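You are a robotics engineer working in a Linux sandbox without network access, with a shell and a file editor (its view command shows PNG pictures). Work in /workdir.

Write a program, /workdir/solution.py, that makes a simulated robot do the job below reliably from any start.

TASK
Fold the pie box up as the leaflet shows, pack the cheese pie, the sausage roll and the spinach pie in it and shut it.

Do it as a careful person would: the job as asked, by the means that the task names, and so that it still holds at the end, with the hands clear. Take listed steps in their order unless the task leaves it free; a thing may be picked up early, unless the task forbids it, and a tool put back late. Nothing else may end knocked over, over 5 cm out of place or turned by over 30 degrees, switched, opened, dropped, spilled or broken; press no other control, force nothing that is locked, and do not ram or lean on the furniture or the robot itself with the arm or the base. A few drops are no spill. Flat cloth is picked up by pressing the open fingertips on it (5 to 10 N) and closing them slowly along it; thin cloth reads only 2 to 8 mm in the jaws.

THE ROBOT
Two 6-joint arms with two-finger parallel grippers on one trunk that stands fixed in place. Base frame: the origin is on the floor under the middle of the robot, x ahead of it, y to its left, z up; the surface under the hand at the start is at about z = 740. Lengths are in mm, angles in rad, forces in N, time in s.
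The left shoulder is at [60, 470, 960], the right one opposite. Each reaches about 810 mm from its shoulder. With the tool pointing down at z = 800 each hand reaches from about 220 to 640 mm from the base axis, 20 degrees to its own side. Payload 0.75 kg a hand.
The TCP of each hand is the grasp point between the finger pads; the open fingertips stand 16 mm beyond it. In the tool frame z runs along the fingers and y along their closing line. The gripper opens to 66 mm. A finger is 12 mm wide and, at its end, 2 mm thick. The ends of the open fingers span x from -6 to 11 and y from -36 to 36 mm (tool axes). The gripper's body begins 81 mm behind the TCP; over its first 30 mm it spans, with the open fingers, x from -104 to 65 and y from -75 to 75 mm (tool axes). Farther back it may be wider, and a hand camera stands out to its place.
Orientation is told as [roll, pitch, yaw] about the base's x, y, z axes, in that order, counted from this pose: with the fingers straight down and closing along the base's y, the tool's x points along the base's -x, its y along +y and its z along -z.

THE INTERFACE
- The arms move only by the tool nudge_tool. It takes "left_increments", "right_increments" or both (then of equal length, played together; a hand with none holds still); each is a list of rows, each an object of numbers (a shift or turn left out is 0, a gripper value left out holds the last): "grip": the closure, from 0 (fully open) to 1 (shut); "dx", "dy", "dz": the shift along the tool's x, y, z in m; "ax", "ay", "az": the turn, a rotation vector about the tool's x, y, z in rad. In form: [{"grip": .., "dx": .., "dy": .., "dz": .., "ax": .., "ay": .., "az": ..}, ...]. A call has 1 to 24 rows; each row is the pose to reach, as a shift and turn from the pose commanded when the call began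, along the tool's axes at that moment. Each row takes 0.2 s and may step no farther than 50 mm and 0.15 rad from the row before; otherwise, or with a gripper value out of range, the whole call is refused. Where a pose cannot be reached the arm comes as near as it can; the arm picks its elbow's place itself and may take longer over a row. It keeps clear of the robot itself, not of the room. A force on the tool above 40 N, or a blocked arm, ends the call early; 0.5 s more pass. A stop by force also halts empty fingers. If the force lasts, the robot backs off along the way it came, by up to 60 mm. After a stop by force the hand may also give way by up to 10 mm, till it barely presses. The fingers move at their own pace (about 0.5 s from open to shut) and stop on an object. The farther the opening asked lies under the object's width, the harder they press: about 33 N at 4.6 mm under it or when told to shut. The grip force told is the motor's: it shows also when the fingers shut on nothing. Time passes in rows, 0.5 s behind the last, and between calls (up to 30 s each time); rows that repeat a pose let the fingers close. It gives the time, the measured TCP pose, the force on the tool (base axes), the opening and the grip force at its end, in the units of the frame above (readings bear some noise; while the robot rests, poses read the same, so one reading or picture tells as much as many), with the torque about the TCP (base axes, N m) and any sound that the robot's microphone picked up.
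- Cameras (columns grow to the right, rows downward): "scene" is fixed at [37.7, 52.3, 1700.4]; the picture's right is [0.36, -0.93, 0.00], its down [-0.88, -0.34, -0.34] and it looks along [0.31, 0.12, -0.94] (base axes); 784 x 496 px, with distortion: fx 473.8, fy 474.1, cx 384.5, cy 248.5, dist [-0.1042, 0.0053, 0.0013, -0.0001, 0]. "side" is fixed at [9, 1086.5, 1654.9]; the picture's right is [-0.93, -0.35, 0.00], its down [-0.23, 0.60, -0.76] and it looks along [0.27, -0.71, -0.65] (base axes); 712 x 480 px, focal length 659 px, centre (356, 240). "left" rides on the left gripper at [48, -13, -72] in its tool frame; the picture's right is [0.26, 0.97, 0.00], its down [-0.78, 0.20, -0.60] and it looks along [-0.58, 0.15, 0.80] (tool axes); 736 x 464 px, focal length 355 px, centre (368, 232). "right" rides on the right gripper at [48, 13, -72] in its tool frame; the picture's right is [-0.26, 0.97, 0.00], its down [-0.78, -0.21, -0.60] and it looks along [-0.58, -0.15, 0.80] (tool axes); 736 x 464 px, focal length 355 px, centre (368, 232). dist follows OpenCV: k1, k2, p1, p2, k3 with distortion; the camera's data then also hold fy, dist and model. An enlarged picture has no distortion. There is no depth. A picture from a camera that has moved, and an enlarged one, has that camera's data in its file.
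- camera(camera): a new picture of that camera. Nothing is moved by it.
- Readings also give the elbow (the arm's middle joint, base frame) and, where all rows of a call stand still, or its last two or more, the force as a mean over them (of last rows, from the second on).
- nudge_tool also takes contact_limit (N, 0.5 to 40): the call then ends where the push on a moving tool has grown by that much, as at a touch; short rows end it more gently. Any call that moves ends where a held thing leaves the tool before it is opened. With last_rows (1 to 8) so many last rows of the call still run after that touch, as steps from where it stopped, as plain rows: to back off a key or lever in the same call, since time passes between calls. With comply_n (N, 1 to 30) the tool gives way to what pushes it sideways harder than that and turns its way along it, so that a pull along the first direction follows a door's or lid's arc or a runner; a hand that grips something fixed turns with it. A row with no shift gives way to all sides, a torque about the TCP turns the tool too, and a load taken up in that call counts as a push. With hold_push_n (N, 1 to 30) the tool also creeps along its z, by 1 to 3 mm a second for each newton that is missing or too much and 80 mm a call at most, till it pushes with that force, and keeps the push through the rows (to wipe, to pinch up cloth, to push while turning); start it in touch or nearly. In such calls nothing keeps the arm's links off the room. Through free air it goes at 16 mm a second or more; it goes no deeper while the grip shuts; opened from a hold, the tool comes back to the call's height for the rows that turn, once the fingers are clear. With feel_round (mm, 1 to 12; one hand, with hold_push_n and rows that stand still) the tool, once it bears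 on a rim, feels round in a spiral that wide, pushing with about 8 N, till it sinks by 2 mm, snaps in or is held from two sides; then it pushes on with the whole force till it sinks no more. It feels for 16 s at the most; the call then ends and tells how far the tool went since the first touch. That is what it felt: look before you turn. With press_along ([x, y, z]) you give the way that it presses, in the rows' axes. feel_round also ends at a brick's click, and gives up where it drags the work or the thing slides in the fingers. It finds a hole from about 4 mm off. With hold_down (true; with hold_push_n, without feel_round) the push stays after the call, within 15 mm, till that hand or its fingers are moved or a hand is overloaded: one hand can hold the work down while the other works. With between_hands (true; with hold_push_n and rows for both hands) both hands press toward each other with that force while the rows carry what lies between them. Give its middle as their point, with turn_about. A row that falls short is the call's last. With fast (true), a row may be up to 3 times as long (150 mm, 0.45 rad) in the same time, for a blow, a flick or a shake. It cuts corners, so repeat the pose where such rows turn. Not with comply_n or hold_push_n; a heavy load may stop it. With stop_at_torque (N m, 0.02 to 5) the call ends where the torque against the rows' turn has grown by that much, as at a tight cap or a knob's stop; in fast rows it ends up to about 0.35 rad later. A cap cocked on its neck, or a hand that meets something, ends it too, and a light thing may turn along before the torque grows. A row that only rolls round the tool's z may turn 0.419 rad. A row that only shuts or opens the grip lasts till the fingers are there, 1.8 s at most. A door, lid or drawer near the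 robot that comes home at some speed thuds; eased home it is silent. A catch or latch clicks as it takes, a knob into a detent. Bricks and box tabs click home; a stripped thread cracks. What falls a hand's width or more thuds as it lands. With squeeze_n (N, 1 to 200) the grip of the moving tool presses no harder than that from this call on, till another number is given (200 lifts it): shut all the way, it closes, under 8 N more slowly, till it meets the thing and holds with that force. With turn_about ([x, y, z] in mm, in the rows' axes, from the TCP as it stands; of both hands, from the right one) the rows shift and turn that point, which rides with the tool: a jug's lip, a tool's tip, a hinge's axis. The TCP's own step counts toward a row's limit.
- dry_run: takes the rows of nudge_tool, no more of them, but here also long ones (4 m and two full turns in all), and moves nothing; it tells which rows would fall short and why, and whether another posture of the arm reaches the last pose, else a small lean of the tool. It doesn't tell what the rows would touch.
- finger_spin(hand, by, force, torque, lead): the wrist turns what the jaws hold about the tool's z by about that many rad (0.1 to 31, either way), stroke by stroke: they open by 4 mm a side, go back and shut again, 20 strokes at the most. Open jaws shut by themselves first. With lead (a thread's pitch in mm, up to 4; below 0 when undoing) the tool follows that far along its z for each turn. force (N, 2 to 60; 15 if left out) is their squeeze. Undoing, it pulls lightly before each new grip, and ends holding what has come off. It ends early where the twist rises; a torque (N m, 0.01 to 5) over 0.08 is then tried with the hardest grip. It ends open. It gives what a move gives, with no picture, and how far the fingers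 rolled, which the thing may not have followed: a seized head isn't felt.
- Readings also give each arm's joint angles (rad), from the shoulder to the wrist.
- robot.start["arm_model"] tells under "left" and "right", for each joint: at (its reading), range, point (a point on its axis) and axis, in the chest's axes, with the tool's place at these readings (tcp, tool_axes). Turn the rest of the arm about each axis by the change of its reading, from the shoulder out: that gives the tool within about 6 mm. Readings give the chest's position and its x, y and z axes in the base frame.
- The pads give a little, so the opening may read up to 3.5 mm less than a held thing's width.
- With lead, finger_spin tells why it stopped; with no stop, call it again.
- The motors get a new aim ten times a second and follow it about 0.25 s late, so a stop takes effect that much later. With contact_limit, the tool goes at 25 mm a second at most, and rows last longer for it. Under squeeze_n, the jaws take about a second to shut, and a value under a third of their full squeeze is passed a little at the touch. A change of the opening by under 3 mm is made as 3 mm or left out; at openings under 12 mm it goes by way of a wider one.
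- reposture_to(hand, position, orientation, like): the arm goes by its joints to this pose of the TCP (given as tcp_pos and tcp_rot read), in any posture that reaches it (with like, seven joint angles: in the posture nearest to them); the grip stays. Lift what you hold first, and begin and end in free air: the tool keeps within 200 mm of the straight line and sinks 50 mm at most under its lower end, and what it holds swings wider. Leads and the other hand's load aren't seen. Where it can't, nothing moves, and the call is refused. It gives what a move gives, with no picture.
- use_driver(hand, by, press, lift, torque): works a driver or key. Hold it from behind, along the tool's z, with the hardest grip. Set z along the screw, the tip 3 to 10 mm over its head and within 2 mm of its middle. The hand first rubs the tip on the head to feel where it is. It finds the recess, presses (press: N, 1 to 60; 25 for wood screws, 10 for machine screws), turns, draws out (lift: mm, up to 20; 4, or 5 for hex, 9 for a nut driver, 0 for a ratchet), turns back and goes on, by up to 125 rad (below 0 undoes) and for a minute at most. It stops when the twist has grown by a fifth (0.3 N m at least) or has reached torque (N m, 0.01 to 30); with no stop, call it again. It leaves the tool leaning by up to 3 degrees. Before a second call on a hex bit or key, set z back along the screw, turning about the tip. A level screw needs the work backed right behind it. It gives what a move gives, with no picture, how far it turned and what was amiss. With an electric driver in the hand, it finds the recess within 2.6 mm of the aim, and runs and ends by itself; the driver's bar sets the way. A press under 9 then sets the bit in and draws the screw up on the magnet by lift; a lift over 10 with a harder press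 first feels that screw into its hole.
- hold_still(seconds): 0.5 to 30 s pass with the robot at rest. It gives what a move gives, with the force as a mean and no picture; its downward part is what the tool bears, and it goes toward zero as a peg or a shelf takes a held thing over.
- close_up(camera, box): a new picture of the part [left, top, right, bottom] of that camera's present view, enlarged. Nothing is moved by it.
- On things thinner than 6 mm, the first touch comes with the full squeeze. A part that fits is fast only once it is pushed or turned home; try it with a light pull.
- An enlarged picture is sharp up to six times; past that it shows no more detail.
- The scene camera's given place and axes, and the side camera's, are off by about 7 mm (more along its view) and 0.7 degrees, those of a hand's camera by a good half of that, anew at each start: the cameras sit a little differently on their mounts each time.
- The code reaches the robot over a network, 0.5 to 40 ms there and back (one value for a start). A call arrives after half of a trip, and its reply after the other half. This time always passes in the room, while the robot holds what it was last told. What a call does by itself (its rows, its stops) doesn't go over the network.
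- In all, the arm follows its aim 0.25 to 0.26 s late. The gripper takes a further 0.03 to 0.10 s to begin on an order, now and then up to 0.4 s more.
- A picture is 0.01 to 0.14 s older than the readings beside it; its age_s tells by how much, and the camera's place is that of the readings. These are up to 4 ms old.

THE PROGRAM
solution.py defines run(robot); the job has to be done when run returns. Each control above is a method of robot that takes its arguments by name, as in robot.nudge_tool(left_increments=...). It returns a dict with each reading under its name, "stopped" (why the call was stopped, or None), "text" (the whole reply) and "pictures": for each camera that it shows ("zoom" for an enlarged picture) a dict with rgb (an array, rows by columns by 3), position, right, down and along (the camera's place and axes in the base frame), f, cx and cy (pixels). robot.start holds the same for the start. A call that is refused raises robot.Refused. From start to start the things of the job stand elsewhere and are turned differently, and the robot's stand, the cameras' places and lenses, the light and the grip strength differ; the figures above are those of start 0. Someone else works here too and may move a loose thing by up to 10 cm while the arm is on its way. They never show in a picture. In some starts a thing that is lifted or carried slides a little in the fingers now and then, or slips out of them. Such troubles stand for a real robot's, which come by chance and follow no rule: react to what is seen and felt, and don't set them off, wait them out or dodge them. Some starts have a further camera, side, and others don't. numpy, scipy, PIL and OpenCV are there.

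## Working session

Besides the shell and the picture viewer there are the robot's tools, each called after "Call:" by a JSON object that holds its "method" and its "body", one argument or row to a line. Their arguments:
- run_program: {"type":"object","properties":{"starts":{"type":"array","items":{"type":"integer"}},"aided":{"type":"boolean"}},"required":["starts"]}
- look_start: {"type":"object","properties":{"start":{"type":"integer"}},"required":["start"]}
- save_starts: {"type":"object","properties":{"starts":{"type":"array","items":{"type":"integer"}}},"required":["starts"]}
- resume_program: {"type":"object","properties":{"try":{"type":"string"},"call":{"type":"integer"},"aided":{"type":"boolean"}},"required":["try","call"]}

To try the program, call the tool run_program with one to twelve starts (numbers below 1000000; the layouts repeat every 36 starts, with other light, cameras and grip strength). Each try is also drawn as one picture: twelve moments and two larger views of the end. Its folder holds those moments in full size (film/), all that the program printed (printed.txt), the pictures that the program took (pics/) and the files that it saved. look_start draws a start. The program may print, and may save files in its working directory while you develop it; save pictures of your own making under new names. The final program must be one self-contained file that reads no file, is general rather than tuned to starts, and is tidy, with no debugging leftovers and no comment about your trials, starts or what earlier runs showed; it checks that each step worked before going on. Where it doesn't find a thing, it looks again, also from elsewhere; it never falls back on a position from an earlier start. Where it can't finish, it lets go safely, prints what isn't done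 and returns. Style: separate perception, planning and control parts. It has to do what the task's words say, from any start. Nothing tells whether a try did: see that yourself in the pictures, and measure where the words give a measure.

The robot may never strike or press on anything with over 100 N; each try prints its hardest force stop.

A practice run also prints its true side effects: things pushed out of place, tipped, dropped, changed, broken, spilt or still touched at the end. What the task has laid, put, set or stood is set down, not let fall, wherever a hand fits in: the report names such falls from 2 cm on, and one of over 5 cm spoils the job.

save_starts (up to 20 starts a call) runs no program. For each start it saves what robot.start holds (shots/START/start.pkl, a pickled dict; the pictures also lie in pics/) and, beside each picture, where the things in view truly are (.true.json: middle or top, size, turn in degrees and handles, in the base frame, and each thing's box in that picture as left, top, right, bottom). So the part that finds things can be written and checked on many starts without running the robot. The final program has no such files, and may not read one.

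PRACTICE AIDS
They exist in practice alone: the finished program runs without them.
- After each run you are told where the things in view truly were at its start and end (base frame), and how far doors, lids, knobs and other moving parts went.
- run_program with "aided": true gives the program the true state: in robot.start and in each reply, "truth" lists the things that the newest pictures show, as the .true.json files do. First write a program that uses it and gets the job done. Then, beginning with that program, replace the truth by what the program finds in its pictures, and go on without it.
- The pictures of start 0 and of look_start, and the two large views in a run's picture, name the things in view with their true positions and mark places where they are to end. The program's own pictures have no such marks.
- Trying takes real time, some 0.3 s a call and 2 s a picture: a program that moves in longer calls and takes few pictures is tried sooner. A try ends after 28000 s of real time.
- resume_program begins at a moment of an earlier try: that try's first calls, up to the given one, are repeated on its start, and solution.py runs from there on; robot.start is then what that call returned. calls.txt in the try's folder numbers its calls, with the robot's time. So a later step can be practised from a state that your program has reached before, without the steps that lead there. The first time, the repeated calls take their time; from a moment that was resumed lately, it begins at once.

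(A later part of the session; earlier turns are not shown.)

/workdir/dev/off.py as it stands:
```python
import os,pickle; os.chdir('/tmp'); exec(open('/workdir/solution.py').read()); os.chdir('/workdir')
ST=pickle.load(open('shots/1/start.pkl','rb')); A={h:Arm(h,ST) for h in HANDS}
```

```bash
cd /workdir; cat dev/x0.py dev/x1.py
```

```text
# ---------------------------------------------------------------- dev helpers
import pickle, time
np.set_printoptions(precision=1, suppress=True, linewidth=200)
_LOG=open('log.txt','w')
def log(*a):
    _LOG.write(' '.join(str(x) for x in a)+'\n'); _LOG.flush()
SH={'front wall':'FW','back wall':'BW','left front ear':'LFE','right front ear':'RFE','left back ear':'LBE','right back ear':'RBE','left outer wall':'LO','right outer wall':'RO','left wall top':'LT','right wall top':'RT','left inner wall':'LI','right inner wall':'RI','lid':'LID','left lid wing':'LW','right lid wing':'RW','tuck flap':'TK'}
def tr(r):
    o=[]
    for t in r.get('truth',[]):
        n=t['name']
        if n=='pie box': o.insert(0,'box(%d,%d,%d,%d)%s'%(*t['centre'][:2],t['centre'][2]-741,t['yaw'],' TILT%d'%t['tilt'] if t['tilt'] else ''))
        elif n.startswith('pie box') and 'now' in t and abs(t['now'])>3.5: o.append('%s=%d'%(SH.get(n[8:],n[8:]),t['now']))
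    return ' '.join(o[:1]+sorted(o[1:]))
_B=[None]
HELD=[None]
def truebox(m):
    if HELD[0] is not None: return HELD[0]
    t=[t for t in m.reply['truth'] if t['name']=='pie box']
    if t: _B[0]=on_table(*t[0]['centre'][:2],rad(t[0]['yaw']))
    return _B[0]
def sh(m,h,tag='',off=(2,0,16)):
    B=truebox(m); p=m.pose(h); a=m.meant(h); snd=[l for l in m.reply['text'].split('\n') if any(k in l for k in('sound','click','reach','clear','heard'))]
    log('%s t%.0f %s tip%s lag%s F%s w%.0f'%(tag,m.reply['time_s'],h[0],B.inverse()(p(off)),B.R.T@(p.p-a.p),B.R.T@m.force(h),m.width(h)),tr(m.reply),(m.reply['stopped'] or '')[:60],*snd)
_CAM={}
def cam(m,c):
    if c not in _CAM: _CAM[c]=m.robot.start['pictures'].get(c) or m.robot.camera(camera=c)['pictures'][c]
    return _CAM[c]
def zoom(m,c,P,half):
    d=cam(m,c)
    R=np.array([d['right'],d['down'],d['along']]); q=R@(np.array(P)-d['position']); H,W=d['rgb'].shape[:2]
    x=d['f']*q[0]/q[2]+d['cx']; y=d['f']*q[1]/q[2]+d['cy']; h=min(d['f']*half/q[2],H/2-1,W/3-1)
    x=np.clip(x,1.5*h,W-1.5*h); y=np.clip(y,h,H-h)
    return m.robot.close_up(camera=c,box=[int(x-h*1.5),int(y-h),int(x+h*1.5),int(y+h)])
def shot(m,cam='side',at=(0,0,50),half=170): return zoom(m,cam,truebox(m)(at),half)
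def tool(B,tip,lean,tilt,spin=0.0,off=(2,0,16)):
    """tool in box frame; lean = azimuth (deg) toward which the top leans"""
    l=vec(np.cos(rad(lean)),np.sin(rad(lean)),0); z=-l*np.sin(rad(tilt))-UP*np.cos(rad(tilt)); y=l*np.cos(rad(tilt))-UP*np.sin(rad(tilt))
    R=np.stack([np.cross(y,z),y,z],1)@turn((0,0,rad(spin)))
    return B@Pose(np.array(tip,float)-R@np.array(off,float),R)
half=[(0,-111.5),(5.3,-112.9),(8.7,-116.2),(11,-122.7),(88.5,-122.7),(89.5,-120.8),(118,-119),(143,-105),(143,-64.7),(139,-60),(155.5,-59.4),(155.6,-56.3),(222.3,-53.3),(222.5,-43),(224,-41),(224,-21),(222.5,-19),(222.5,19),(224,21),(224,41),(222.5,43),(222.3,53.3),(155.6,56.3),(155.5,59.4),(139,60),(143,64.8),(143,105),(118,119),(89.5,121),(88,123),(83.5,123.3),(83.7,124.5),(91.7,125.8),(101.3,130),(111.7,137.6),(120,146.3),(128,156.3),(138.1,172),(138.1,212.4),(83.5,232),(83,236.8),(78.7,237),(78.7,273),(76.4,282.5),(71,289.2),(65,293.5),(56.5,295),(0,295)]
OUT=np.array(half+[(-u,v) for u,v in half[::-1]],float)
def _samp(O,step=4):
    P=[];N=[]
    for a,b in zip(O,np.roll(O,-1,0)):
        L=np.linalg.norm(b-a)
        if L<4: continue
        n=max(1,int(L/step)); t=(b-a)/L
        for k in range(n): P.append(a+(b-a)*(k+.5)/n); N.append([t[1],-t[0]])
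    return np.array(P),np.array(N)
def pnp(d,Bx):
    P,N=_samp(OUT); NO=len(P); mc=map_coordinates
    for su in(1,-1):
        for sv in(1,-1):
            S=np.array([(84.6,18.7),(88.1,18.7),(88.1,43.2),(84.6,43.2)])*[su,sv]
            p,n=_samp(S[::-1] if su*sv>0 else S,3); P=np.vstack([P,p]); N=np.vstack([N,n])
    im=cv2.GaussianBlur(d['rgb'].astype(np.float32),(0,0),0.8); s=im.sum(2)+3
    ch=(im[...,0]-im[...,2])/s; dark=cv2.dilate((s<0.55*np.percentile(s,75)).astype(np.uint8),np.ones((5,5),np.uint8)); dark=cv2.morphologyEx(dark,cv2.MORPH_OPEN,np.ones((13,13),np.uint8))
    R0=nearest_rotation(np.array([d['right'],d['down'],d['along']])); t0=np.array(d['position']); B=Bx.R
    X=Bx(np.c_[P,np.full(len(P),1.5)]); X2=X+np.c_[N,np.zeros(len(N))]@B.T; T=np.c_[-N[:,1],N[:,0],np.zeros(len(N))]@B.T
    def pr(x,X):
        q=(X-t0-x[:3])@(R0@turn(x[3:]/200).T).T; return q[:,:2]/np.maximum(q[:,2:],1)*d['f']+[d['cx'],d['cy']]-0.5
    x=np.zeros(6)
    for rng in(45,35,25,18,12,8,5,4,3,3):
        p=pr(x,X); t=pr(x,X+T)-p; t/=np.linalg.norm(t,axis=1)[:,None]+1e-9; n=np.c_[t[:,1],-t[:,0]]; n*=np.sign(((pr(x,X2)-p)*n).sum(1))[:,None]
        k=np.arange(-rng-2,rng+2.1,0.5); q=p[:,None]+k[None,:,None]*n[:,None]
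        pro=mc(ch,[q[...,1],q[...,0]],order=1,cval=np.nan); dk=mc(dark,[q[...,1],q[...,0]],order=0,cval=1)
        g=pro[:,:-4]-pro[:,4:]; g[~np.isfinite(g)|(dk[:,:-4]+dk[:,4:]>0)]=0
        g=g*np.exp(-0.5*(k[2:-2]/rng)**2)
        j=g.argmax(1); ok=(g.max(1)>0.02)&(j>0)&(j<g.shape[1]-1)&(dk[:,dk.shape[1]//2]==0)
        if rng>12: ok[NO:]=False
        jj=np.clip(j,1,g.shape[1]-2); i=np.arange(len(j)); a,b,c=g[i,jj-1],g[i,jj],g[i,jj+1]
        off=k[2:-2][jj]+0.25*(a-c)/np.minimum(a-2*b+c,-1e-9); tg=p+off[:,None]*n
        f=lambda x:np.r_[((pr(x,X[ok])-tg[ok])*n[ok]).sum(1),x/15*max(1,rng/6)*0.3]
        r=least_squares(f,x,loss='cauchy',f_scale=max(0.5,rng/6)); x=r.x
    C=np.linalg.inv(r.jac.T@r.jac)*0.25
    return Pose(t0,R0.T),Pose(t0+x[:3],turn(x[3:]/200)@R0.T),C,ok.sum(),np.median(np.abs(r.fun[:-6]))
def fit_arm(arm,obs):
    S=np.r_[rad([.4,.4,.4,2,2,2]),3,3,3,[.007]*3,2,2,2,[.007]*3]; piv=Pose(arm.shoulder)
    def put(x):
        x=x*S; arm.offsets=x[:6]; arm.mount=small_pose(x[6:12]); arm.stand=piv@small_pose(x[12:])@piv.inverse()
    def res(x):
        put(x); o=[x]
        for q,rel,true,C in obs:
            c=arm.pose(q)@rel@arm.mount; e=np.r_[true.p-c.p,200*turn_vector(true.R@c.R.T)]
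            o.append(np.linalg.solve(np.linalg.cholesky(C+np.eye(6)*0.9**2),e))
        return np.concatenate(o)
    r=least_squares(res,np.zeros(18)); put(r.x); return r
def save_cal(m): return {h:(a.offsets.tolist(),[a.mount.p.tolist(),turn_vector(a.mount.R).tolist()],[a.stand.p.tolist(),turn_vector(a.stand.R).tolist()]) for h,a in m.arms.items()}
def load_cal(m,c):
    for h,a in m.arms.items(): a.offsets=np.array(c[h][0]); a.mount=Pose(c[h][1][0],turn(c[h][1][1])); a.stand=Pose(c[h][2][0],turn(c[h][2][1]))
def parkq(m,h):
    a=m.arms[h]; return a.posture(Pose((330,a.side*430,1020),FINGERS_DOWN))
def park(m,*hs,grip=None): m.play({h:m.swing(h,parkq(m,h)) for h in hs},{h:grip for h in hs})
def calibrate(m):
    B=truebox(m); I=Pose()
    for h in HANDS:
        arm=m.arms[h]; obs=[]; C0=B((0,50,0)); az=deg(np.arctan2(*(arm.shoulder-C0)[1::-1]))
        for spin,dl,tilt in((-190,35,25),(-140,-40,35),(-90,0,5),(-60,45,35),(0,-30,20),(50,10,35)):
            best=None
            for back in range(0,300,20):
                T=tool(I,(0,0,0),az+dl,tilt,spin); al=T.R@unit((-0.35,0,0.93))
                c=C0+al/al[2]*230+unit((arm.shoulder-C0)*[1,1,0])*back
                T=Pose(c-T.R@vec(48,0,-72),T.R); q=arm.posture(T)
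                if arm.ease(q)>0.1 and 250<T.p[0]<520: best=q; break
            if best is None: log('no pose',h,spin); continue
            m.play({h:m.swing(h,best)+[best]},{h:0}); d=m.robot.camera(camera=h)['pictures'][h]
            c0,c,C,n,med=pnp(d,B); log(h,spin,back,best,n,'%.2f'%med,'lag',m.pose(h).p-m.meant(h).p)
            if n>50 and med<0.5: obs.append((arm.q.copy(),arm.nominal(arm.q).inverse()@c0,c,C))
        r=fit_arm(arm,obs); log(h,'off',deg(arm.offsets),'mount',arm.mount.p,'rms %.2f'%np.sqrt(np.mean(r.fun[18:]**2)))
        park(m,h)
    log('CAL=',save_cal(m))
TN={'front wall':'front','back wall':'back','lid':'lid','tuck flap':'tuck'}
for _s in('left','right'): TN.update({_s+' front ear':_s+' front ear',_s+' back ear':_s+' back ear',_s+' outer wall':_s+' outer',_s+' wall top':_s+' top',_s+' inner wall':_s+' inner',_s+' lid wing':_s+' wing'})
_A={}
def truestate(m):
    for t in m.reply.get('truth',[]):
        if t['name'][8:] in TN: _A[TN[t['name'][8:]]]=t['now']
    return Box(truebox(m),_A)
THINGS={'leaflet':frustum((660,760,-60,400,TABLE),(800,820,-60,400,TABLE+300),40)}
def space(m,h,box=None):
    o=OTHER[h]; return Space(m.arms[h],{**THINGS,**{'other '+n:s for n,s in arm_parts(m.arms[o],m.arms[o].q,m.width(o)).items()}},box or truestate(m))
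def near(sp,q,width,lim=6,touch=('table',)):
    parts=Solids(arm_parts(sp.arm,q,width)); g=parts.gaps(sp.solids); o=[]
    for j,n in enumerate(sp.solids.names):
        if n in touch: g[[p.endswith('finger') for p in parts.names],j]=99
        if g[:,j].min()<lim: o.append('%s/%s:%d'%(n.replace(' ','_'),parts.names[g[:,j].argmin()].replace('plus ','+').replace('minus ','-'),g[:,j].min()))
    return o
def sh(m,h,tag='',off=(2,0,16)):
    S=truestate(m); B=S.pose; p=m.pose(h); a=m.meant(h); snd=[l[:150] for l in m.reply['text'].split('\n') if any(k in l for k in('sound','click','reach','clear','heard'))]
    f=lambda v:'[%s]'%' '.join('%.0f'%x for x in v)
    log('%s t%.0f %s tip%s lag%s F%s'%(tag,m.reply['time_s'],h[0],f(B.inverse()(p(off))),f(B.R.T@(p.p-a.p)),f(B.R.T@m.force(h))),tr(m.reply),*near(space(m,h),m.arms[h].q,m.width(h)),(m.reply['stopped'] or '')[:70],*snd)
    if 'out of reach' in m.reply['text']: raise Trouble('reach')
def run(robot):
    m=Motion(robot); load_cal(m,CAL); robot.camera(camera='scene'); m.wait(0.5)
    try: go(m)
    except Trouble as e: log('TROUBLE',e)
def expect(m,pose=None,**ang): pass
I0=on_table(0,0,0)
def check(m,h,qs,width):
    sp=space(m,h,Box(I0))
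    for q in qs:
        g=sp.nearest(q,width,('table',))
        if g[0]<2: raise Trouble('would hit %s at %s'%(g,m.arms[h].pose(q).p))
def goto(m,h,T,grip=None,over=False):
    a=m.arms[h]; q=a.posture(T,slack=0.25,over=over) if isinstance(T,Pose) else T
    if q is None: raise Trouble('unreachable %s'%T.p)
    if q[4]*m.goal[h][4]<0: goto(m,h,a.gate(q[4]>0),grip); m.reposture(h,a.gate(q[4]<0)); log('flip',a.q,m.reply['time_s'])
    m.regain(h); w=m.width(h) if grip is None else max(m.width(h),66*(1-grip)); check(m,h,[q],w)
    r=space(m,h).route(m.goal[h],q,w)
    if r is None: raise Trouble('no route %s %s'%(space(m,h).nearest(q,w),space(m,h).nearest(m.goal[h],w)))
    return m.play({h:m.swing(h,*r)},{h:grip})
def home(m,h,grip=None): goto(m,h,m.arms[h].home,grip)
def mv(m,h,*P,step=30,rest=0,grip=None,tip=TIP,**k):
    qs=m.line(h,*P,step=step,rest=rest,tip=np.array(tip,float)); check(m,h,qs,m.width(h)); return m.play({h:qs},{h:grip},**k)
def press(m,h,F=10,rows=6,**k): return m.move(h,m.meant(h),rest=rows,hold_push_n=F,press=-UP,**k)
def lift(m,h,d,**k): return mv(m,h,m.meant(h)+np.array(d,float),**k)
def hold_at(m,h,at,lean,tilt,s,F=10,grip=1):
    B=truebox(m); f=lambda w=12: tool(B,(*at,w),lean,tilt,s)
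    goto(m,h,f(30),grip); mv(m,h,f()); press(m,h,F,hold_down=True); sh(m,h,'hold')
def turn2(m,at,vias,F=5,tilt=30,spin=180,lean={'left':40,'right':-105}):
    B=truebox(m)
    def T(h,V,w): return tool(I0,V((*at[h],w))-vec(0,0,TABLE),lean[h],tilt,spin)
    for h in HANDS: goto(m,h,T(h,B,30),1); mv(m,h,T(h,B,12))
    m.play({h:[m.goal[h]]*7 for h in HANDS},hold_push_n=F,press=-UP)
    for h in HANDS: sh(m,h,'down')
    for V in vias:
        n=int(max(B.gap(V)[0],B.gap(V)[1]*200)/12)+1; w={h:m.meant(h)((2,0,16))[2]-TABLE for h in HANDS}
        rows={h:m.postures(h,[T(h,B.toward(V,(i+1)/n),w[h]) for i in range(n)]) for h in HANDS}
        for h in HANDS: check(m,h,rows[h][-1:],0)
        m.play(rows,hold_push_n=F,press=-UP); B=V
        for h in HANDS: sh(m,h,'drag')
    expect(m,vias[-1]); m.play({h:m.line(h,m.meant(h)+vec(0,0,50)) for h in HANDS})
    for h in HANDS: sh(m,h,'off')
def flap(m,h,hinge,lean,tilt,s,of=(2,0,16)):
    """pose of a finger tip given in polar terms about a hinge"""
    B=truebox(m); o=vec(np.cos(rad(lean)),np.sin(rad(lean)),0); H=vec(*hinge,1)
    return lambda r,a,t=tilt,dz=0,az=lean: tool(B,H+o*r*np.cos(rad(a))+UP*(r*np.sin(rad(a))+dz),az,t,s,of)
def scoop(m,h,hinge,lean,tilt,L,s,over=6,gap=12,hs=(0,12,24,40,54),X=14,R=None):
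    of=(2,34 if s==0 else -34,16); f=flap(m,h,hinge,lean,tilt,s,of); inw=-truebox(m).R@vec(np.cos(rad(lean)),np.sin(rad(lean)),0); R=R or L
    goto(m,h,f(L+gap,0,dz=30),0); mv(m,h,f(L+gap,0,dz=9)); press(m,h,2); sh(m,h,'s-down',of)
    w0=m.meant(h)(of)[2]-TABLE-1
    mv(m,h,f(L-over,0,dz=w0),step=3,rest=1,hold_push_n=2,press=-UP,tip=of); sh(m,h,'slid',of)
    T=m.meant(h); arc=lambda c:(R-np.sqrt(R*R-max(c-4,0)**2)+X*(1-np.exp(-c/14))+0.08*c)*inw+c*UP
    for c0,c1 in zip(hs,hs[1:]):
        mv(m,h,*[T+arc(c) for c in np.linspace(c0,c1,4)[1:]],tip=of); sh(m,h,'arc%d'%c1,of)
    return f,of
def path(m,h,f,pts,of=(2,0,16),n=6,**k):
    for a,b in zip(pts,pts[1:]):
        mv(m,h,*[f(*(np.array(a)+(np.array(b)-np.array(a))*(i+1)/n)) for i in range(n)],tip=of,**k); sh(m,h,'at%s'%list(b),of)
def tipshot(m,h,of,half=40):
    s=1 if h=='left' else -1; R=nearest_rotation(np.array([[0.26*s,0.97,0],[-0.78,0.2*s,-0.6],[-0.58,0.15*s,0.8]])); q=R@(np.array(of)-vec(48,-13*s,-72)); x,y=355*q[:2]/q[2]+(368,232)
    m.robot.close_up(camera=h,box=[int(x-half*1.5),int(y-half),int(x+half*1.5),int(y+half)])
def ramp(a,b,n): return [a+(b-a)*(i+1)/n for i in range(n)]
def bear(m,h,F,tip=TIP,q=None,n=4,**k):
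    a=m.arms[h]; return m.play({h:ramp(m.goal[h],a.loaded(a.q if q is None else q,F,np.array(tip,float)),n)},**k)
def unload(m,h,d=(0,0,25)):
    a=m.arms[h]; rows=ramp(m.goal[h],a.q.copy(),2); g=m.goal[h]; m.goal[h]=a.q.copy(); rows+=m.line(h,a.pose()+vec(*d),step=15); m.goal[h]=g; m.play({h:rows})
def hold2(m,h,at,lean,tilt,s,F=20,side=0.25):
    B=truebox(m); f=lambda w: tool(B,(*at,w),lean,tilt,s)
    goto(m,h,f(30),1); mv(m,h,f(3),step=14); d=-UP-side*B.R@vec(np.cos(rad(lean)),np.sin(rad(lean)),0)
    bear(m,h,d*F*0.6,q=m.goal[h]); k=0.8
    for i in range(3):
        bear(m,h,d*F*k,n=2); sh(m,h,'hold%.2f'%k)
        if abs(m.force(h)[2]-F)<3: break
        k+=0.8*(F-m.force(h)[2])/F
def post(m,h,poses,tip=TIP):
    g=m.goal[h]; m.goal[h]=m.arms[h].q.copy()
    try: return m.postures(h,poses,np.array(tip,float))
    finally: m.goal[h]=g
def prime(m,h,name,at,tilt=8,s=0,N=13,down=9,top=52,verbose=0,stepa=4,co=0,sq=0):
    a=m.arms[h]; P=PANELS[name]; B=truebox(m); o=B.R@P.outward; L=(P.corners@P.outward).max()-P.hinge; lean=deg(np.arctan2(P.outward[1],P.outward[0]))
    of=vec(2,33 if s==0 else -33,16); E=P.outward*(P.hinge+L)+np.abs(P.axis)*at; f=lambda d,z:tool(B,E+P.outward*d+UP*z,lean,tilt,s,of)
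    def rel(tag):
        S=truestate(m); p=S.frames()[name].inverse()(m.pose(h)((2,np.sign(of[1])*m.width(h)/2,16)))-E; F=S.frames()[name].R.T@m.force(h)
        log(tag,'t%.1f ang %.1f  r%.1f side%.1f n%.1f  F r%.0f side%.0f n%.0f'%(m.reply['time_s'],S.angles[name],p@P.outward,p@P.axis,p[2],F@P.outward,F@P.axis,F[2]),'w%.1f g%.0f tilt%.0f'%(m.width(h),m.reply[h+'_finger_force'],deg(np.arcsin(-m.pose(h).R[:,2]@o))),S.pose.p[:2],m.reply['stopped'] or '')
    goto(m,h,f(10,25),0); mv(m,h,f(10,1),step=12,tip=of)
    bear(m,h,-UP*down*0.7,of,q=m.goal[h]); rel('down')
    T=m.pose(h); d=(T(of)-B(E))@o+3; qs=post(m,h,[T+o*-d*x for x in np.linspace(0,1,5)],of); F=-UP*down-o*down*0.8
    m.play({h:ramp(m.goal[h],a.loaded(qs[0],F,of),2)+[a.loaded(q,F,of) for q in qs[1:]]}); rel('slid')
    bear(m,h,-UP*down-o*(N+3),of); rel('edge')
    if sq: m.play({h:[m.goal[h]]},{h:1},squeeze_n=sq); rel('squeeze'); of=of*[1,m.width(h)/66,1]
    T=m.pose(h); ang=rad(np.r_[0,np.arange(stepa,top+1,stepa)]); e=lambda t:o*np.cos(t)+UP*np.sin(t)
    rows=[a.loaded(q,-e(t)*N,of) for q,t in zip(post(m,h,[Pose(T(of)+(e(t)-o)*L,turn(np.cross(o,UP)*t*co)@T.R)@Pose(-of) for t in ang],of),ang)]
    if verbose:
        m.play({h:ramp(m.goal[h],rows[0],3)}); rel('free')
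        for i,r in enumerate(rows[1:]):
            m.play({h:[r]}); rel('arc')
            if i==3: m.wait(3); rel('wait')
    else: m.play({h:ramp(m.goal[h],rows[0],2)+rows[1:]}); rel('up')
    if sq: m.play({h:[m.goal[h]]},{h:0},squeeze_n=200)
    unload(m,h,e(rad(top))*25); rel('off')
def onpanel(S,name,p,z,y):
    z=unit(vec(*z)); y=unit(vec(*y)); return S.frames()[name]@Pose(p,np.stack([np.cross(y,z),y,z],1))
def swingpanel(m,h,name,states,n=None,**k):
    """carry the pinched panel through box states"""
    g=states[0].frames()[name].inverse()@m.meant(h); P=[]
    for A,Bx in zip(states,states[1:]):
        c=int(max(abs(A.angles[x]-Bx.angles[x]) for x in PANELS)/5)+1
        for i in range(1,c+1): P.append(Box(A.pose.toward(Bx.pose,i/c),{x:A.angles[x]+(Bx.angles[x]-A.angles[x])*i/c for x in PANELS}).frames()[name]@g)
    return mv(m,h,*P,**k)

def eargrasp(sv,beta,at=(-119,87)):
    z=vec(np.cos(rad(beta)),-sv*np.sin(rad(beta)),0); y=vec(0,0,-sv); R=np.stack([np.cross(y,z),y,z],1); return Pose(vec(at[0],sv*at[1],1)-R@TIP,R)
def interp(rows,step=5):
    o=[]
    for a,b in zip(rows,rows[1:]):
        a=np.array(a,float); b=np.array(b,float); n=int(np.abs(b-a).max()/step)+1; o+=[a+(b-a)*(i+1)/n for i in range(n)]
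    return o
def rollwall(m,wall,beta=27,top=145,dwell=10,end=None,test=None):
    h='left'; sv=1 if wall=='back' else -1; ear='left %s ear'%wall; S=truestate(m); B=S.pose; G=eargrasp(sv,beta)
    T=lambda w,al,dz=2,B=B: Box(B,{wall:w,ear:al}).frames()[ear]@G+vec(0,0,dz)
    of=vec(2,sv*22,16); R=T(0,45).R; low=lambda u,z: Pose(B((u,sv*(87+(-119-u)*0.4),z))-R@of,R)
    goto(m,h,low(-165,30),1/3,over=True); sh(m,h,'pre',of); log(m.arms[h].q)
    mv(m,h,low(-160,7),low(-122,7),step=12,tip=of); sh(m,h,'under',of)
    mv(m,h,T(2,42),step=8,grip=1); mv(m,h,T(2,42),grip=1); sh(m,h,'shut'); shot(m,at=(-100,sv*80,30),half=120)
    sched=[(2,42),(20,36),(45,25),(70,12),(90,0),(110,-10),(135,-22),(top,-22-(top-135)*0.5)]
    for i,j in((0,2),(2,4),(4,6),(6,7)):
        mv(m,h,*[T(*x) for x in interp(sched[i:j+1],6)]); sh(m,h,'roll%d'%sched[j][0])
    m.wait(dwell); sh(m,h,'dwell'); shot(m,at=(-50,0,50),half=200)
    mv(m,h,*[T(*x) for x in interp([sched[-1],(110,-8),(97,0)],6)]); sh(m,h,'back'); expect(m,**{wall:85,ear:0})
    mv(m,h,m.meant(h),rest=2,grip=0.6); sh(m,h,'loose'); B=truebox(m); T=lambda w,al,dz=2,B=B: Box(B,{wall:w,ear:al}).frames()[ear]@G+vec(0,0,dz)
    if end:
        mv(m,h,T(90,0,0)); mv(m,h,T(90,0,0),grip=1)
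        n=int(max(B.gap(end)[0],B.gap(end)[1]*200)/15)+1; mv(m,h,*[T(90,0,B=B.toward(end,(i+1)/n)) for i in range(n)]); expect(m,end); sh(m,h,'drag')
        mv(m,h,m.meant(h),grip=0.6)
    mv(m,h,m.meant(h)@Pose((0,0,-45))); sh(m,h,'free')
def wallgrasp(s,beta=30,u=45,r=42):
    z=vec(s*np.sin(rad(beta)),np.cos(rad(beta)),0); y=vec(0,0,-s); R=np.stack([np.cross(y,z),y,z],1); return Pose(vec(-s*u,-58.5-r,1)-R@TIP,R)
def holdwall(m,side,**k):
    s=SIDES[side]; h=OTHER[side]; S=truestate(m); G=wallgrasp(s,**k); T=S.frames()['front']@G
    goto(m,h,T@Pose((0,0,-45)),0.4); mv(m,h,T,step=15); mv(m,h,T,grip=1); sh(m,h,'pinch')
    H=lambda B,w=90:Box(B,{'front':w}).frames()['front']@G
    mv(m,h,H(S.pose)); sh(m,h,'upright'); return H
def ftool(B,s,u,v,z,az,tilt,hd=-90,of=TIP):
    if s<0: az,hd=180-az,180-hd
    return tool(B,(s*u,v,z),az,tilt,az-90-hd,of)
def run_path(m,h,f,pts,tag='',step=8,of=TIP,**k):
    for a,b in zip(pts,pts[1:]):
        mv(m,h,*[f(*x) for x in interp([a,b],step)],tip=of,**k); sh(m,h,tag+str(list(b)).replace(' ',''),of)
def carry(m,h,H,B1):
    B=truebox(m); n=int(max(B.gap(B1)[0],B.gap(B1)[1]*200)/15)+1; mv(m,h,*[H(B.toward(B1,(i+1)/n))+vec(0,0,2) for i in range(n)],H(B1)); expect(m,B1); sh(m,h,'carry')
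def ears(m,side,dwell=10):
    s=SIDES[side]; h=side; B=truebox(m); f=lambda *x:ftool(B,s,*x)
    P=[(175,90,50,0,52),(130,90,16,0,52),(128,28,16,0,50),(95,12,16,-5,36),(62,20,16,-40,30),(49,35,16,-52,30)]
    goto(m,h,f(*P[0]),1); run_path(m,h,f,P,'be',step=12)
    m.wait(dwell); sh(m,h,'dwell'); shot(m,'scene',(s*70,30,30),110)
    Q=[P[-1],(45,10,30,-45,27),(60,-15,85,-10,27)]
    run_path(m,h,f,Q,step=15); expect(m,**{side+' back ear':85})
    P=[Q[-1],(122,-85,85,15,22),(120,-85,35,15,22),(120,-40,35,15,22),(92,-20,35,10,20),(62,-22,35,10,20),(52,-33,35,15,20)]
    run_path(m,h,f,P,'fe',step=15)
    m.wait(dwell); sh(m,h,'dwell'); shot(m,'scene',(s*70,-30,30),110)
    run_path(m,h,f,[P[-1],(48,-22,50,15,20),(60,-20,100,0,25)],step=15); expect(m,**{side+' front ear':85})
```

```bash
cd /workdir; cat dev/x2.py; for i in 15 16 17 18 19; do echo "## e$i"; cat dev/e$i.py; done; cat dev/fake.py dev/dp.py; cat mk lg; cat /tmp/pre.py
```

```text
def tilted(B,s,phi,piv=155):
    p=vec(-s*piv,0,0); R=turn((0,-s*rad(phi),0)); return B@Pose(p-R@p,R)
def carry(m,h,H,*Bs):
    B=truebox(m); P=[]
    for B1 in Bs:
        n=int(max(B.gap(B1)[0],B.gap(B1)[1]*300)/15)+1; P+=[H(B.toward(B1,(i+1)/n)) for i in range(n)]; B=B1
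    mv(m,h,*P); HELD[0]=B; sh(m,h,'carry')
def stroke(m,h,s,pts,tag='',k=-1,**kw):
    """rows of (u,v,z,az,tilt,hd,w): inner finger tip"""
    B=truebox(m); pts=[np.r_[p,0][:7] for p in pts]; R=[];G=[]
    def T(p): return ftool(B,s,*p[:6],of=vec(2,k*s*p[6]/2,16))
    for a,b in zip(pts,pts[1:]):
        n=int(max(T(a).gap(T(b))[0]/10,T(a).gap(T(b))[1]/0.09,abs(a[6]-b[6])/12))+1; P=[a+(b-a)*(i+1)/n for i in range(n)]
        qs=m.postures(h,[T(p) for p in P]); check(m,h,qs,b[6]); dense(m,h,qs,[p[6] for p in P]); m.play({h:qs},{h:[1-p[6]/66 for p in P]},**kw); sh(m,h,tag+str([int(x) for x in b]).replace(' ',''),(2,k*s*m.width(h)/2,16))

def ept(m,ear,a,r,h,off):
    S=Box(Pose(),truestate(m).angles); s=PANELS[ear].outward[0]; sv=1 if 'back' in ear else -1
    return tuple(S.but({ear:a}).frames()[ear]((s*(88.5+r),sv*(58.5+h),1-off))*[s,1,1])
def droop(m):
    W=HELD[0]@PANELS['front'].folded(rad(90)); HELD[0]=W@PANELS['front'].folded(rad(truestate(m).angles['front'])).inverse()
def ears(m,side,dwell=8):
    s=SIDES[side]; h=side; B=truebox(m); e=side+' back ear'; o=(-22,52,-100,30); o2=(-28,50,-100,30)
    if s<0: o=(-10,50,-90,30); o2=(-10,55,-110,30)
    P=[ept(m,e,0,85,60,26)+o,ept(m,e,0,42,35,24)+o,ept(m,e,0,42,34,3)+o,ept(m,e,35,42,33,3)+o,ept(m,e,70,42,32,3)+o,ept(m,e,110,42,32,3)+o2,ept(m,e,148,42,32,3)+o2]
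    Q=[(140,-82,85,0,42,-95),(130,-80,28,0,42,-95),(126,-38,28,0,42,-95),(103,-19,28,0,44,-95),(75,-18,28,5,46,-95),(55,-32,30,15,48,-95)]
    if s<0: Q=[q[:3]+(12,38,-90) for q in Q]
    T=ftool(B,s,*P[0][:6],of=vec(2,-s*15,16)); goto(m,h,T,1-30/66); stroke(m,h,s,P,'be')
    m.wait(dwell); sh(m,h,'dwell'); shot(m,'scene',(s*70,30,30),110)
    stroke(m,h,s,[P[-1],(80,8,62)+o2,(125,-15,85,-15 if s>0 else 0,46,-95,0),Q[0]]); expect(m,**{side+' back ear':85})
    stroke(m,h,s,Q,'fe')
    m.wait(dwell); sh(m,h,'dwell'); shot(m,'scene',(s*70,-30,30),110)
    stroke(m,h,s,[Q[-1],(78,-18,50,5,42,-95),(130,-25,80,0,42,-95)]); expect(m,**{side+' front ear':85})
def dense(m,h,qs,ws):
    sp=space(m,h); g=np.min([Solids(arm_parts(sp.arm,q,w)).gaps(sp.solids).min(0) for q,w in zip(qs,ws)],0)
    o=['%s:%d'%(n,x) for n,x in zip(sp.solids.names,g) if x<16 and any(k in n for k in('wing','lid','other','deck'))]
    mg=min(min(np.minimum(q-sp.arm.comfort(q)[0],sp.arm.comfort(q)[1]-q)) for q in qs)
    if o or mg<0.15: log('    near',*o,'mg %.2f'%mg)

def raise_chain(m,side):
    s=SIDES[side]; h=side; B=truebox(m); pol=lambda r,a:(90.7+r*np.cos(rad(a))+2*np.sin(rad(a)),-25 if s>0 else -25-a/6,r*np.sin(rad(a))-1)
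    az=(10,8,0,-12,-22) if s>0 else (0,0,-5,-10,-15)
    hd=90; P=[(250,-25,-18,az[0],62,hd,66),(185,-25,-24,az[0],62,hd,66),pol(85,5)+(az[1],60,hd,66),pol(66,30)+(az[2],54,hd,66),pol(56,60)+(az[3],46,hd,66),pol(54,89)+(az[4],40,hd,66)]
    goto(m,h,ftool(B,s,*P[0][:6],of=vec(2,-33*s,16)),0); stroke(m,h,s,P,'up',k=-1); m.wait(4); expect(m,**{side+' outer':50})
    stroke(m,h,s,[P[-1],P[-2],pol(80,40)+P[-2][3:],pol(150,38)+P[-2][3:],pol(170,45)+P[-2][3:]],'away',k=-1)
def letgo(m,h,d=45):
    mv(m,h,m.meant(h),rest=1,grip=0.55); mv(m,h,m.meant(h)@Pose((0,0,-d))); HELD[0]=None; sh(m,h,'letgo')
def square(m,lam=31):
    h='left'; S=truestate(m); B=S.pose; e='right back ear'; w=S.angles['back']
    G=S.but({'back':90,e:90}).frames()[e].inverse()@ftool(B,1,88.5,20,32,-90,lam,-90); T=lambda w:S.but({'back':w,e:89}).frames()[e]@G
    goto(m,h,T(w)@Pose((0,0,-50)),0.55); mv(m,h,T(w),step=12); sh(m,h,'at ear'); mv(m,h,T(w),rest=1,grip=1); sh(m,h,'pinch')
    mv(m,h,*[T(x) for x in np.linspace(w,93,7)[1:]],rest=1); sh(m,h,'pull'); expect(m,back=86); mv(m,h,m.meant(h),rest=1,grip=0.6); mv(m,h,m.meant(h)+vec(0,0,60)); sh(m,h,'off')
def roll(m,side,F=20):
    s=SIDES[side]; h=side; B=truebox(m); o=(0,33,-98,50)
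    P=[(195,-18,80)+o,(160,-18,78)+o,(125,-18,84)+o]
    goto(m,h,ftool(B,s,*P[0][:6],of=vec(2,-s*25,16)),1-50/66); stroke(m,h,s,P,'up'); expect(m,**{side+' outer':85})
    Q=[P[-1],(92,-15,95,-10,33,-95,55),(52,-12,96,-30,33,-90,56),(42,-8,70,-50,30,-90,56),(50,-2,42,-70,26,-90,45),(70,2,25,-82,23,-90,23)]
    stroke(m,h,s,Q[:4],'over'); shot(m,'scene',(s*90,0,50),130); stroke(m,h,s,Q[3:],'down'); shot(m,'scene',(s*90,0,50),130)
    lock(m,side)
def lock(m,side):
    s=SIDES[side]; h=side; B=truebox(m); T=ftool(B,s,87,4,26,-90,23,-90); mv(m,h,T,rest=5,grip=1); sh(m,h,'squeeze'); log(m.width(h),m.reply[h+'_finger_force'],[l[:60] for l in m.reply['text'].split('\n') if not any(k in l for k in('tcp','force','torque','joint','elbow','chest','width'))])
    expect(m,**{side+' '+k:90 for k in('outer','top','inner')}); mv(m,h,T,rest=1,grip=0.65); sh(m,h,'open')
def holdside(m,side,lam=24):
    s=SIDES[side]; h=side; G=ftool(Pose(),s,88.3,4,32,-90,lam,-90); H=lambda B:B@G; mv(m,h,H(truebox(m))); mv(m,h,H(truebox(m)),grip=1); sh(m,h,'holdside'); return H
## e15
def go(m):
    hold2(m,'right',(115,88),0,32,0,F=22)
    prime(m,'left','left back ear',85,N=9,down=9,co=0.35,stepa=5,top=60,tilt=7); expect(m,left_back_ear=22)
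    unload(m,'right',(0,-20,50)); home(m,'right')
    rollwall(m,'back',top=160,end=on_table(420,200,rad(-108)))
    goto(m,'left',tool(truebox(m),(-155,-85,60),180,7,0),0); m.robot.camera(camera='scene')
    hold2(m,'right',(115,-88),0,32,180,F=22)
    prime(m,'left','left front ear',-85,N=9,down=9,co=0.35,stepa=5,top=60,tilt=7); expect(m,left_front_ear=22)
    unload(m,'right',(0,-20,50)); home(m,'right')
    rollwall(m,'front',top=152,end=on_table(350,200,rad(-105)))
    home(m,'left'); m.robot.camera(camera='scene'); m.wait(1); sh(m,'left')
## e16
def go(m):
    H=holdwall(m,'right',u=35,beta=25); expect(m,front=90); B=on_table(385,150,rad(-102)); carry(m,'left',H,tilted(truebox(m),1,10,140),tilted(B,1,18,140)); ears(m,'right')
    goto(m,'right',ftool(truebox(m),1,275,-25,20,10,60,90),0); carry(m,'left',H,tilted(on_table(370,140,rad(-92)),1,15,140)); raise_chain(m,'right'); home(m,'right')
    B=on_table(368,160,rad(-80)); carry(m,'left',H,tilted(B,1,5,140),B); expect(m,B); mv(m,'left',m.meant('left'),rest=1,grip=0.7); HELD[0]=None; m.robot.camera(camera='scene'); m.wait(0.5)
    mv(m,'left',H(truebox(m))); mv(m,'left',H(truebox(m)),grip=1); square(m); roll(m,'right'); m.robot.camera(camera='scene'); m.wait(1); sh(m,'right')
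## e17
def go(m):
    letgo(m,'left'); square(m); holdwall(m,'right',u=35,beta=22); expect(m,front=90); roll(m,'right'); m.robot.camera(camera='scene'); m.wait(1); sh(m,'right')
## e18
def txt(m): log('   w',m.width('right'),m.reply['right_finger_force'],[l for l in m.reply['text'].split('\n') if not l.startswith(('left','right','chest','time'))],[ (k,round(v,1)) for k,v in truestate(m).angles.items() if k.startswith('right') and 'ear' not in k])
def go(m):
    h='right'; B=truebox(m)
    for z,F in((12,8),(12,20),(12,200)):
        T=ftool(B,1,87,10,z,-90,22,-90); mv(m,h,T,step=8); mv(m,h,T,rest=7,grip=1,squeeze_n=F); sh(m,h,'squeeze'); txt(m)
    for dz in(4,8,14):
        mv(m,h,T+vec(0,0,dz),rest=2); sh(m,h,'up'); txt(m)
    mv(m,h,m.meant(h),rest=2,grip=0.5,squeeze_n=200); sh(m,h,'open'); txt(m); mv(m,h,ftool(B,1,92,-25,100,-70,28,-90)); sh(m,h,'off'); shot(m,'scene',(90,0,30),70)
## e19
def go(m):
    lock(m,'right'); letgo(m,'left'); H=holdside(m,'right'); B=on_table(372,152,rad(-83)); carry(m,'right',H,B); expect(m,B); HELD[0]=None; home(m,'left'); m.robot.camera(camera='scene'); m.wait(.5)
    ears(m,'left'); goto(m,'left',ftool(truebox(m),-1,275,-25,80,0,45,90),0); B=truebox(m); carry(m,'right',H,tilted(B,-1,13,91)); raise_chain(m,'left'); carry(m,'right',H,B); HELD[0]=None
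    roll(m,'left'); letgo(m,'left',70); letgo(m,'right',70); home(m,'left'); home(m,'right'); m.robot.camera(camera='scene'); m.wait(1); sh(m,'right')
# kinematic stand-in for the robot: python3 dev/fake.py [x y yaw key=angle ...]
import sys
exec(open('dev/off.py').read())
class Fake:
    class Refused(Exception): pass
    def __init__(s,st,box):
        s.st=st; s.A={h:Arm(h,st) for h in HANDS}; s.q={h:s.A[h].home.copy() for h in HANDS}; s.w={h:66 for h in HANDS}; s.t=0; s.F={h:np.zeros(3) for h in HANDS}; s.box=box
        [setattr(a,'comfort',lambda q,a=a:a.limits.T) for a in s.A.values()]; s.cmd={h:s.A[h].nominal(s.q[h]-s.A[h].lag(s.q[h],0)) for h in HANDS}; s.start={**st,**s.rep()}; s.start['pictures']=st['pictures']
    def rep(s,text=''):
        r={'time_s':s.t,'stopped':None,'text':text,'pictures':{k:s.st['pictures']['scene'] for k in('scene','side','zoom','left','right')}}
        for h in HANDS: r.update({h+'_joint angles':np.insert(s.q[h],2,0).tolist(),h+'_tcp_pos':s.A[h].nominal(s.q[h]).p,h+'_width':s.w[h],h+'_contact_force':s.F[h],h+'_finger_force':0})
        r['truth']=[{'name':'pie box','centre':s.box.pose.p,'yaw':deg(s.box.yaw),'tilt':0}]+[{'name':'pie box '+k,'now':s.box.angles[v]} for k,v in TN.items()]
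        return r
    def to(s,h,P):
        q=s.A[h].solve(P,s.q[h],slack=.02)
        if q is None: return h+' hand out of reach'
        q=q+s.A[h].lag(q,0); s.cmd[h]=P
        A=s.A[h]; tip=min((vec(2,y*s.w[h]/2,16) for y in(-1,1)),key=lambda t:A.nominal(q)(t)[2]); p=A.nominal(q)(tip); s.F[h]=np.zeros(3)
        if p[2]<TABLE+1:
            an=A.nominal(s.q[h])(tip); an[2]=TABLE+1; C=np.stack([A.nominal(A.loaded(q,e,tip))(tip)-p for e in np.eye(3)],1)
            for _ in range(60):
                F=np.linalg.solve(C,an-p)
                if norm(F[:2])<=1.3*F[2]: break
                an[:2]-=0.7*unit(F[:2])
            q=A.loaded(q,F,tip); s.F[h]=F
        s.q[h]=q; return ''
    def nudge_tool(s,hold_push_n=None,**k):
        t=''
        for h in HANDS:
            c=s.cmd[h]
            for r in k.get(h+'_increments',[]):
                t+=s.to(h,c@Pose([1000*r[x] for x in('dx','dy','dz')],turn([r[x] for x in('ax','ay','az')]))); s.w[h]=66*(1-r['grip']) if 'grip' in r else s.w[h]
            if hold_push_n and h+'_increments' in k:
                P=s.A[h].nominal(s.q[h]); z=min(P((2,y*s.w[h]/2,16))[2] for y in(-1,1))
                if z<TABLE+22: s.to(h,s.cmd[h]+vec(0,0,TABLE+2-z))
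        s.t+=0.5+0.2*len(k.get('left_increments') or k['right_increments']); return s.rep(t)
    def reposture_to(s,hand,position,orientation,like=None): s.t+=.7; s.q[hand]=np.array(like)[JOINTS]; return s.rep(s.to(hand,Pose(position,Rotation.from_euler('xyz',orientation).as_matrix()@FINGERS_DOWN)))
    def hold_still(s,seconds): s.t+=seconds; return s.rep()
    def camera(s,**k): return s.rep()
    close_up=camera
a=sys.argv[1:] or ['371','172','-96']
F=Fake(ST,Box(on_table(float(a[0]),float(a[1]),rad(float(a[2]))),{x.split('=')[0].replace('_',' '):float(x.split('=')[1]) for x in a[3:]}))
load_cal=lambda m,c:None
def expect(m,pose=None,**ang): F.box=Box(pose or F.box.pose,{**F.box.angles,**{k.replace('_',' '):v for k,v in ang.items()}}); m.reply['truth']=F.rep()['truth']
_out=[]
log=lambda *a:_out.append(' '.join(str(x) for x in a))
run(F); print('\n'.join(l[:200] for l in _out[-int(os.environ.get('N',3)):]))
# offline: choose finger orientations along a tip path
exec(open('dev/off.py').read())
def tilted(B,s,phi,piv=155):
    p=vec(-s*piv,0,0); R=turn((0,-s*rad(phi),0)); return B@Pose(p-R@p,R)
PASTRY=block(240,600,-400,60,700,767,3000)
def holder(side,S,**k):
    h=OTHER[side]; q=A[h].posture(S.frames()['front']@wallgrasp(SIDES[side],**k)); assert q is not None,'holder'
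    return {'other '+n:x for n,x in arm_parts(A[h],q,2).items()},q
def margin(a,q):
    lo,hi=a.comfort(q); return min(np.minimum(q-lo,hi-q))
def cands(h,s,S,tip,touch,things,width=0,of=TIP,AZ=range(-90,91,18),TI=range(8,64,7),HD=range(-180,180,20),over=False):
    a=A[h]; sp=Space(a,things,S); G=Solids(gripper_parts(width)); fing=np.array([n.endswith('finger') for n in G.names]); out=[]
    sol={**ROOM,**things,**{n:PANELS[n].solid.placed(f) for n,f in S.frames().items()}}; W=Solids(sol); tc=np.array([n in touch for n in W.names]); oth=np.array([n.startswith('other') for n in W.names])
    low=np.array([n=='floor' or n.endswith(('outer','top','inner')) and S.angles[n.split()[0]+' outer']==0 for n in W.names])
    for az in AZ:
        for ti in TI:
            for hd in HD:
                T=ftool(S.pose,s,*tip,az,ti,hd,of); q=a.posture(T,over=over)
                if q is None: continue
                mg=margin(a,q)
                if mg<0.1: continue
                g=Solids({n:p.placed(T) for n,p in gripper_parts(width).items()}).gaps(W); g[:,oth]-=10
                pen=g[np.ix_(fing,tc)].min() if tc.any() else 0; g[np.ix_(fing,tc)]=99; g[np.ix_(fing,low)]+=10; g[fing]+=5
                i,j=np.unravel_index(g.argmin(),g.shape)
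                if g[i,j]>0: out.append((max(0,22-g[i,j])**2/10+max(0,-pen-1)**2/4+max(0,0.4-mg)**2*100,q,(az,ti,hd),'%s/%s %d pen %d mg %.1f'%(W.names[j],G.names[i],g[i,j],pen,mg)))
    return out
def dp(C,w=6):
    cost=np.array([c[0] for c in C[0]]); back=[]
    for a,b in zip(C,C[1:]):
        if not b: print('none at',len(back)+1); return
        d=np.array([c[1] for c in a])[:,None]-np.array([c[1] for c in b])[None]; t=cost[:,None]+w*((d*[1,1,1,1,1,.8])**2).sum(2)*3
        back.append(t.argmin(0)); cost=t.min(0)+[c[0] for c in b]
    i=cost.argmin(); p=[i]; print('cost %.1f'%cost[i])
    for b in back[::-1]: p.insert(0,b[p[0]])
    return [c[i] for c,i in zip(C,p)]
def eartip(sv,a,r=43,z=16,off=5):
    a=rad(a); return (88.5+r*np.cos(a)+off*np.sin(a),sv*(58.5-r*np.sin(a)+off*np.cos(a)),z)
def show(P,tips):
    for p,t in zip(P or [],tips): print('  ',np.round(t).astype(int),p[2],p[1],p[3])
#!/bin/bash
cat src/a_geo.py src/b_box.py src/c_arm.py src/d_space.py src/e_motion.py dev/x0.py "$@" > solution.py; python3 -m py_compile solution.py
#!/bin/bash
d=$(ls -d runs/[0-9]* | tail -1); echo $d; cut -c1-${W:-230} $d/log.txt | tail -${1:-60}
python3 dev/mont.py $((10#${d:5:3})) ${2:-3} ${3:-520} 0.75 ${4:-0:} | cut -c1-10 >/dev/null
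_go=go
def go(m):
    B=truebox(m); goto(m,'right',ftool(B,1,87,4,100,-90,23,-90)); holdwall(m,'right',u=35,beta=22); _go(m)
```

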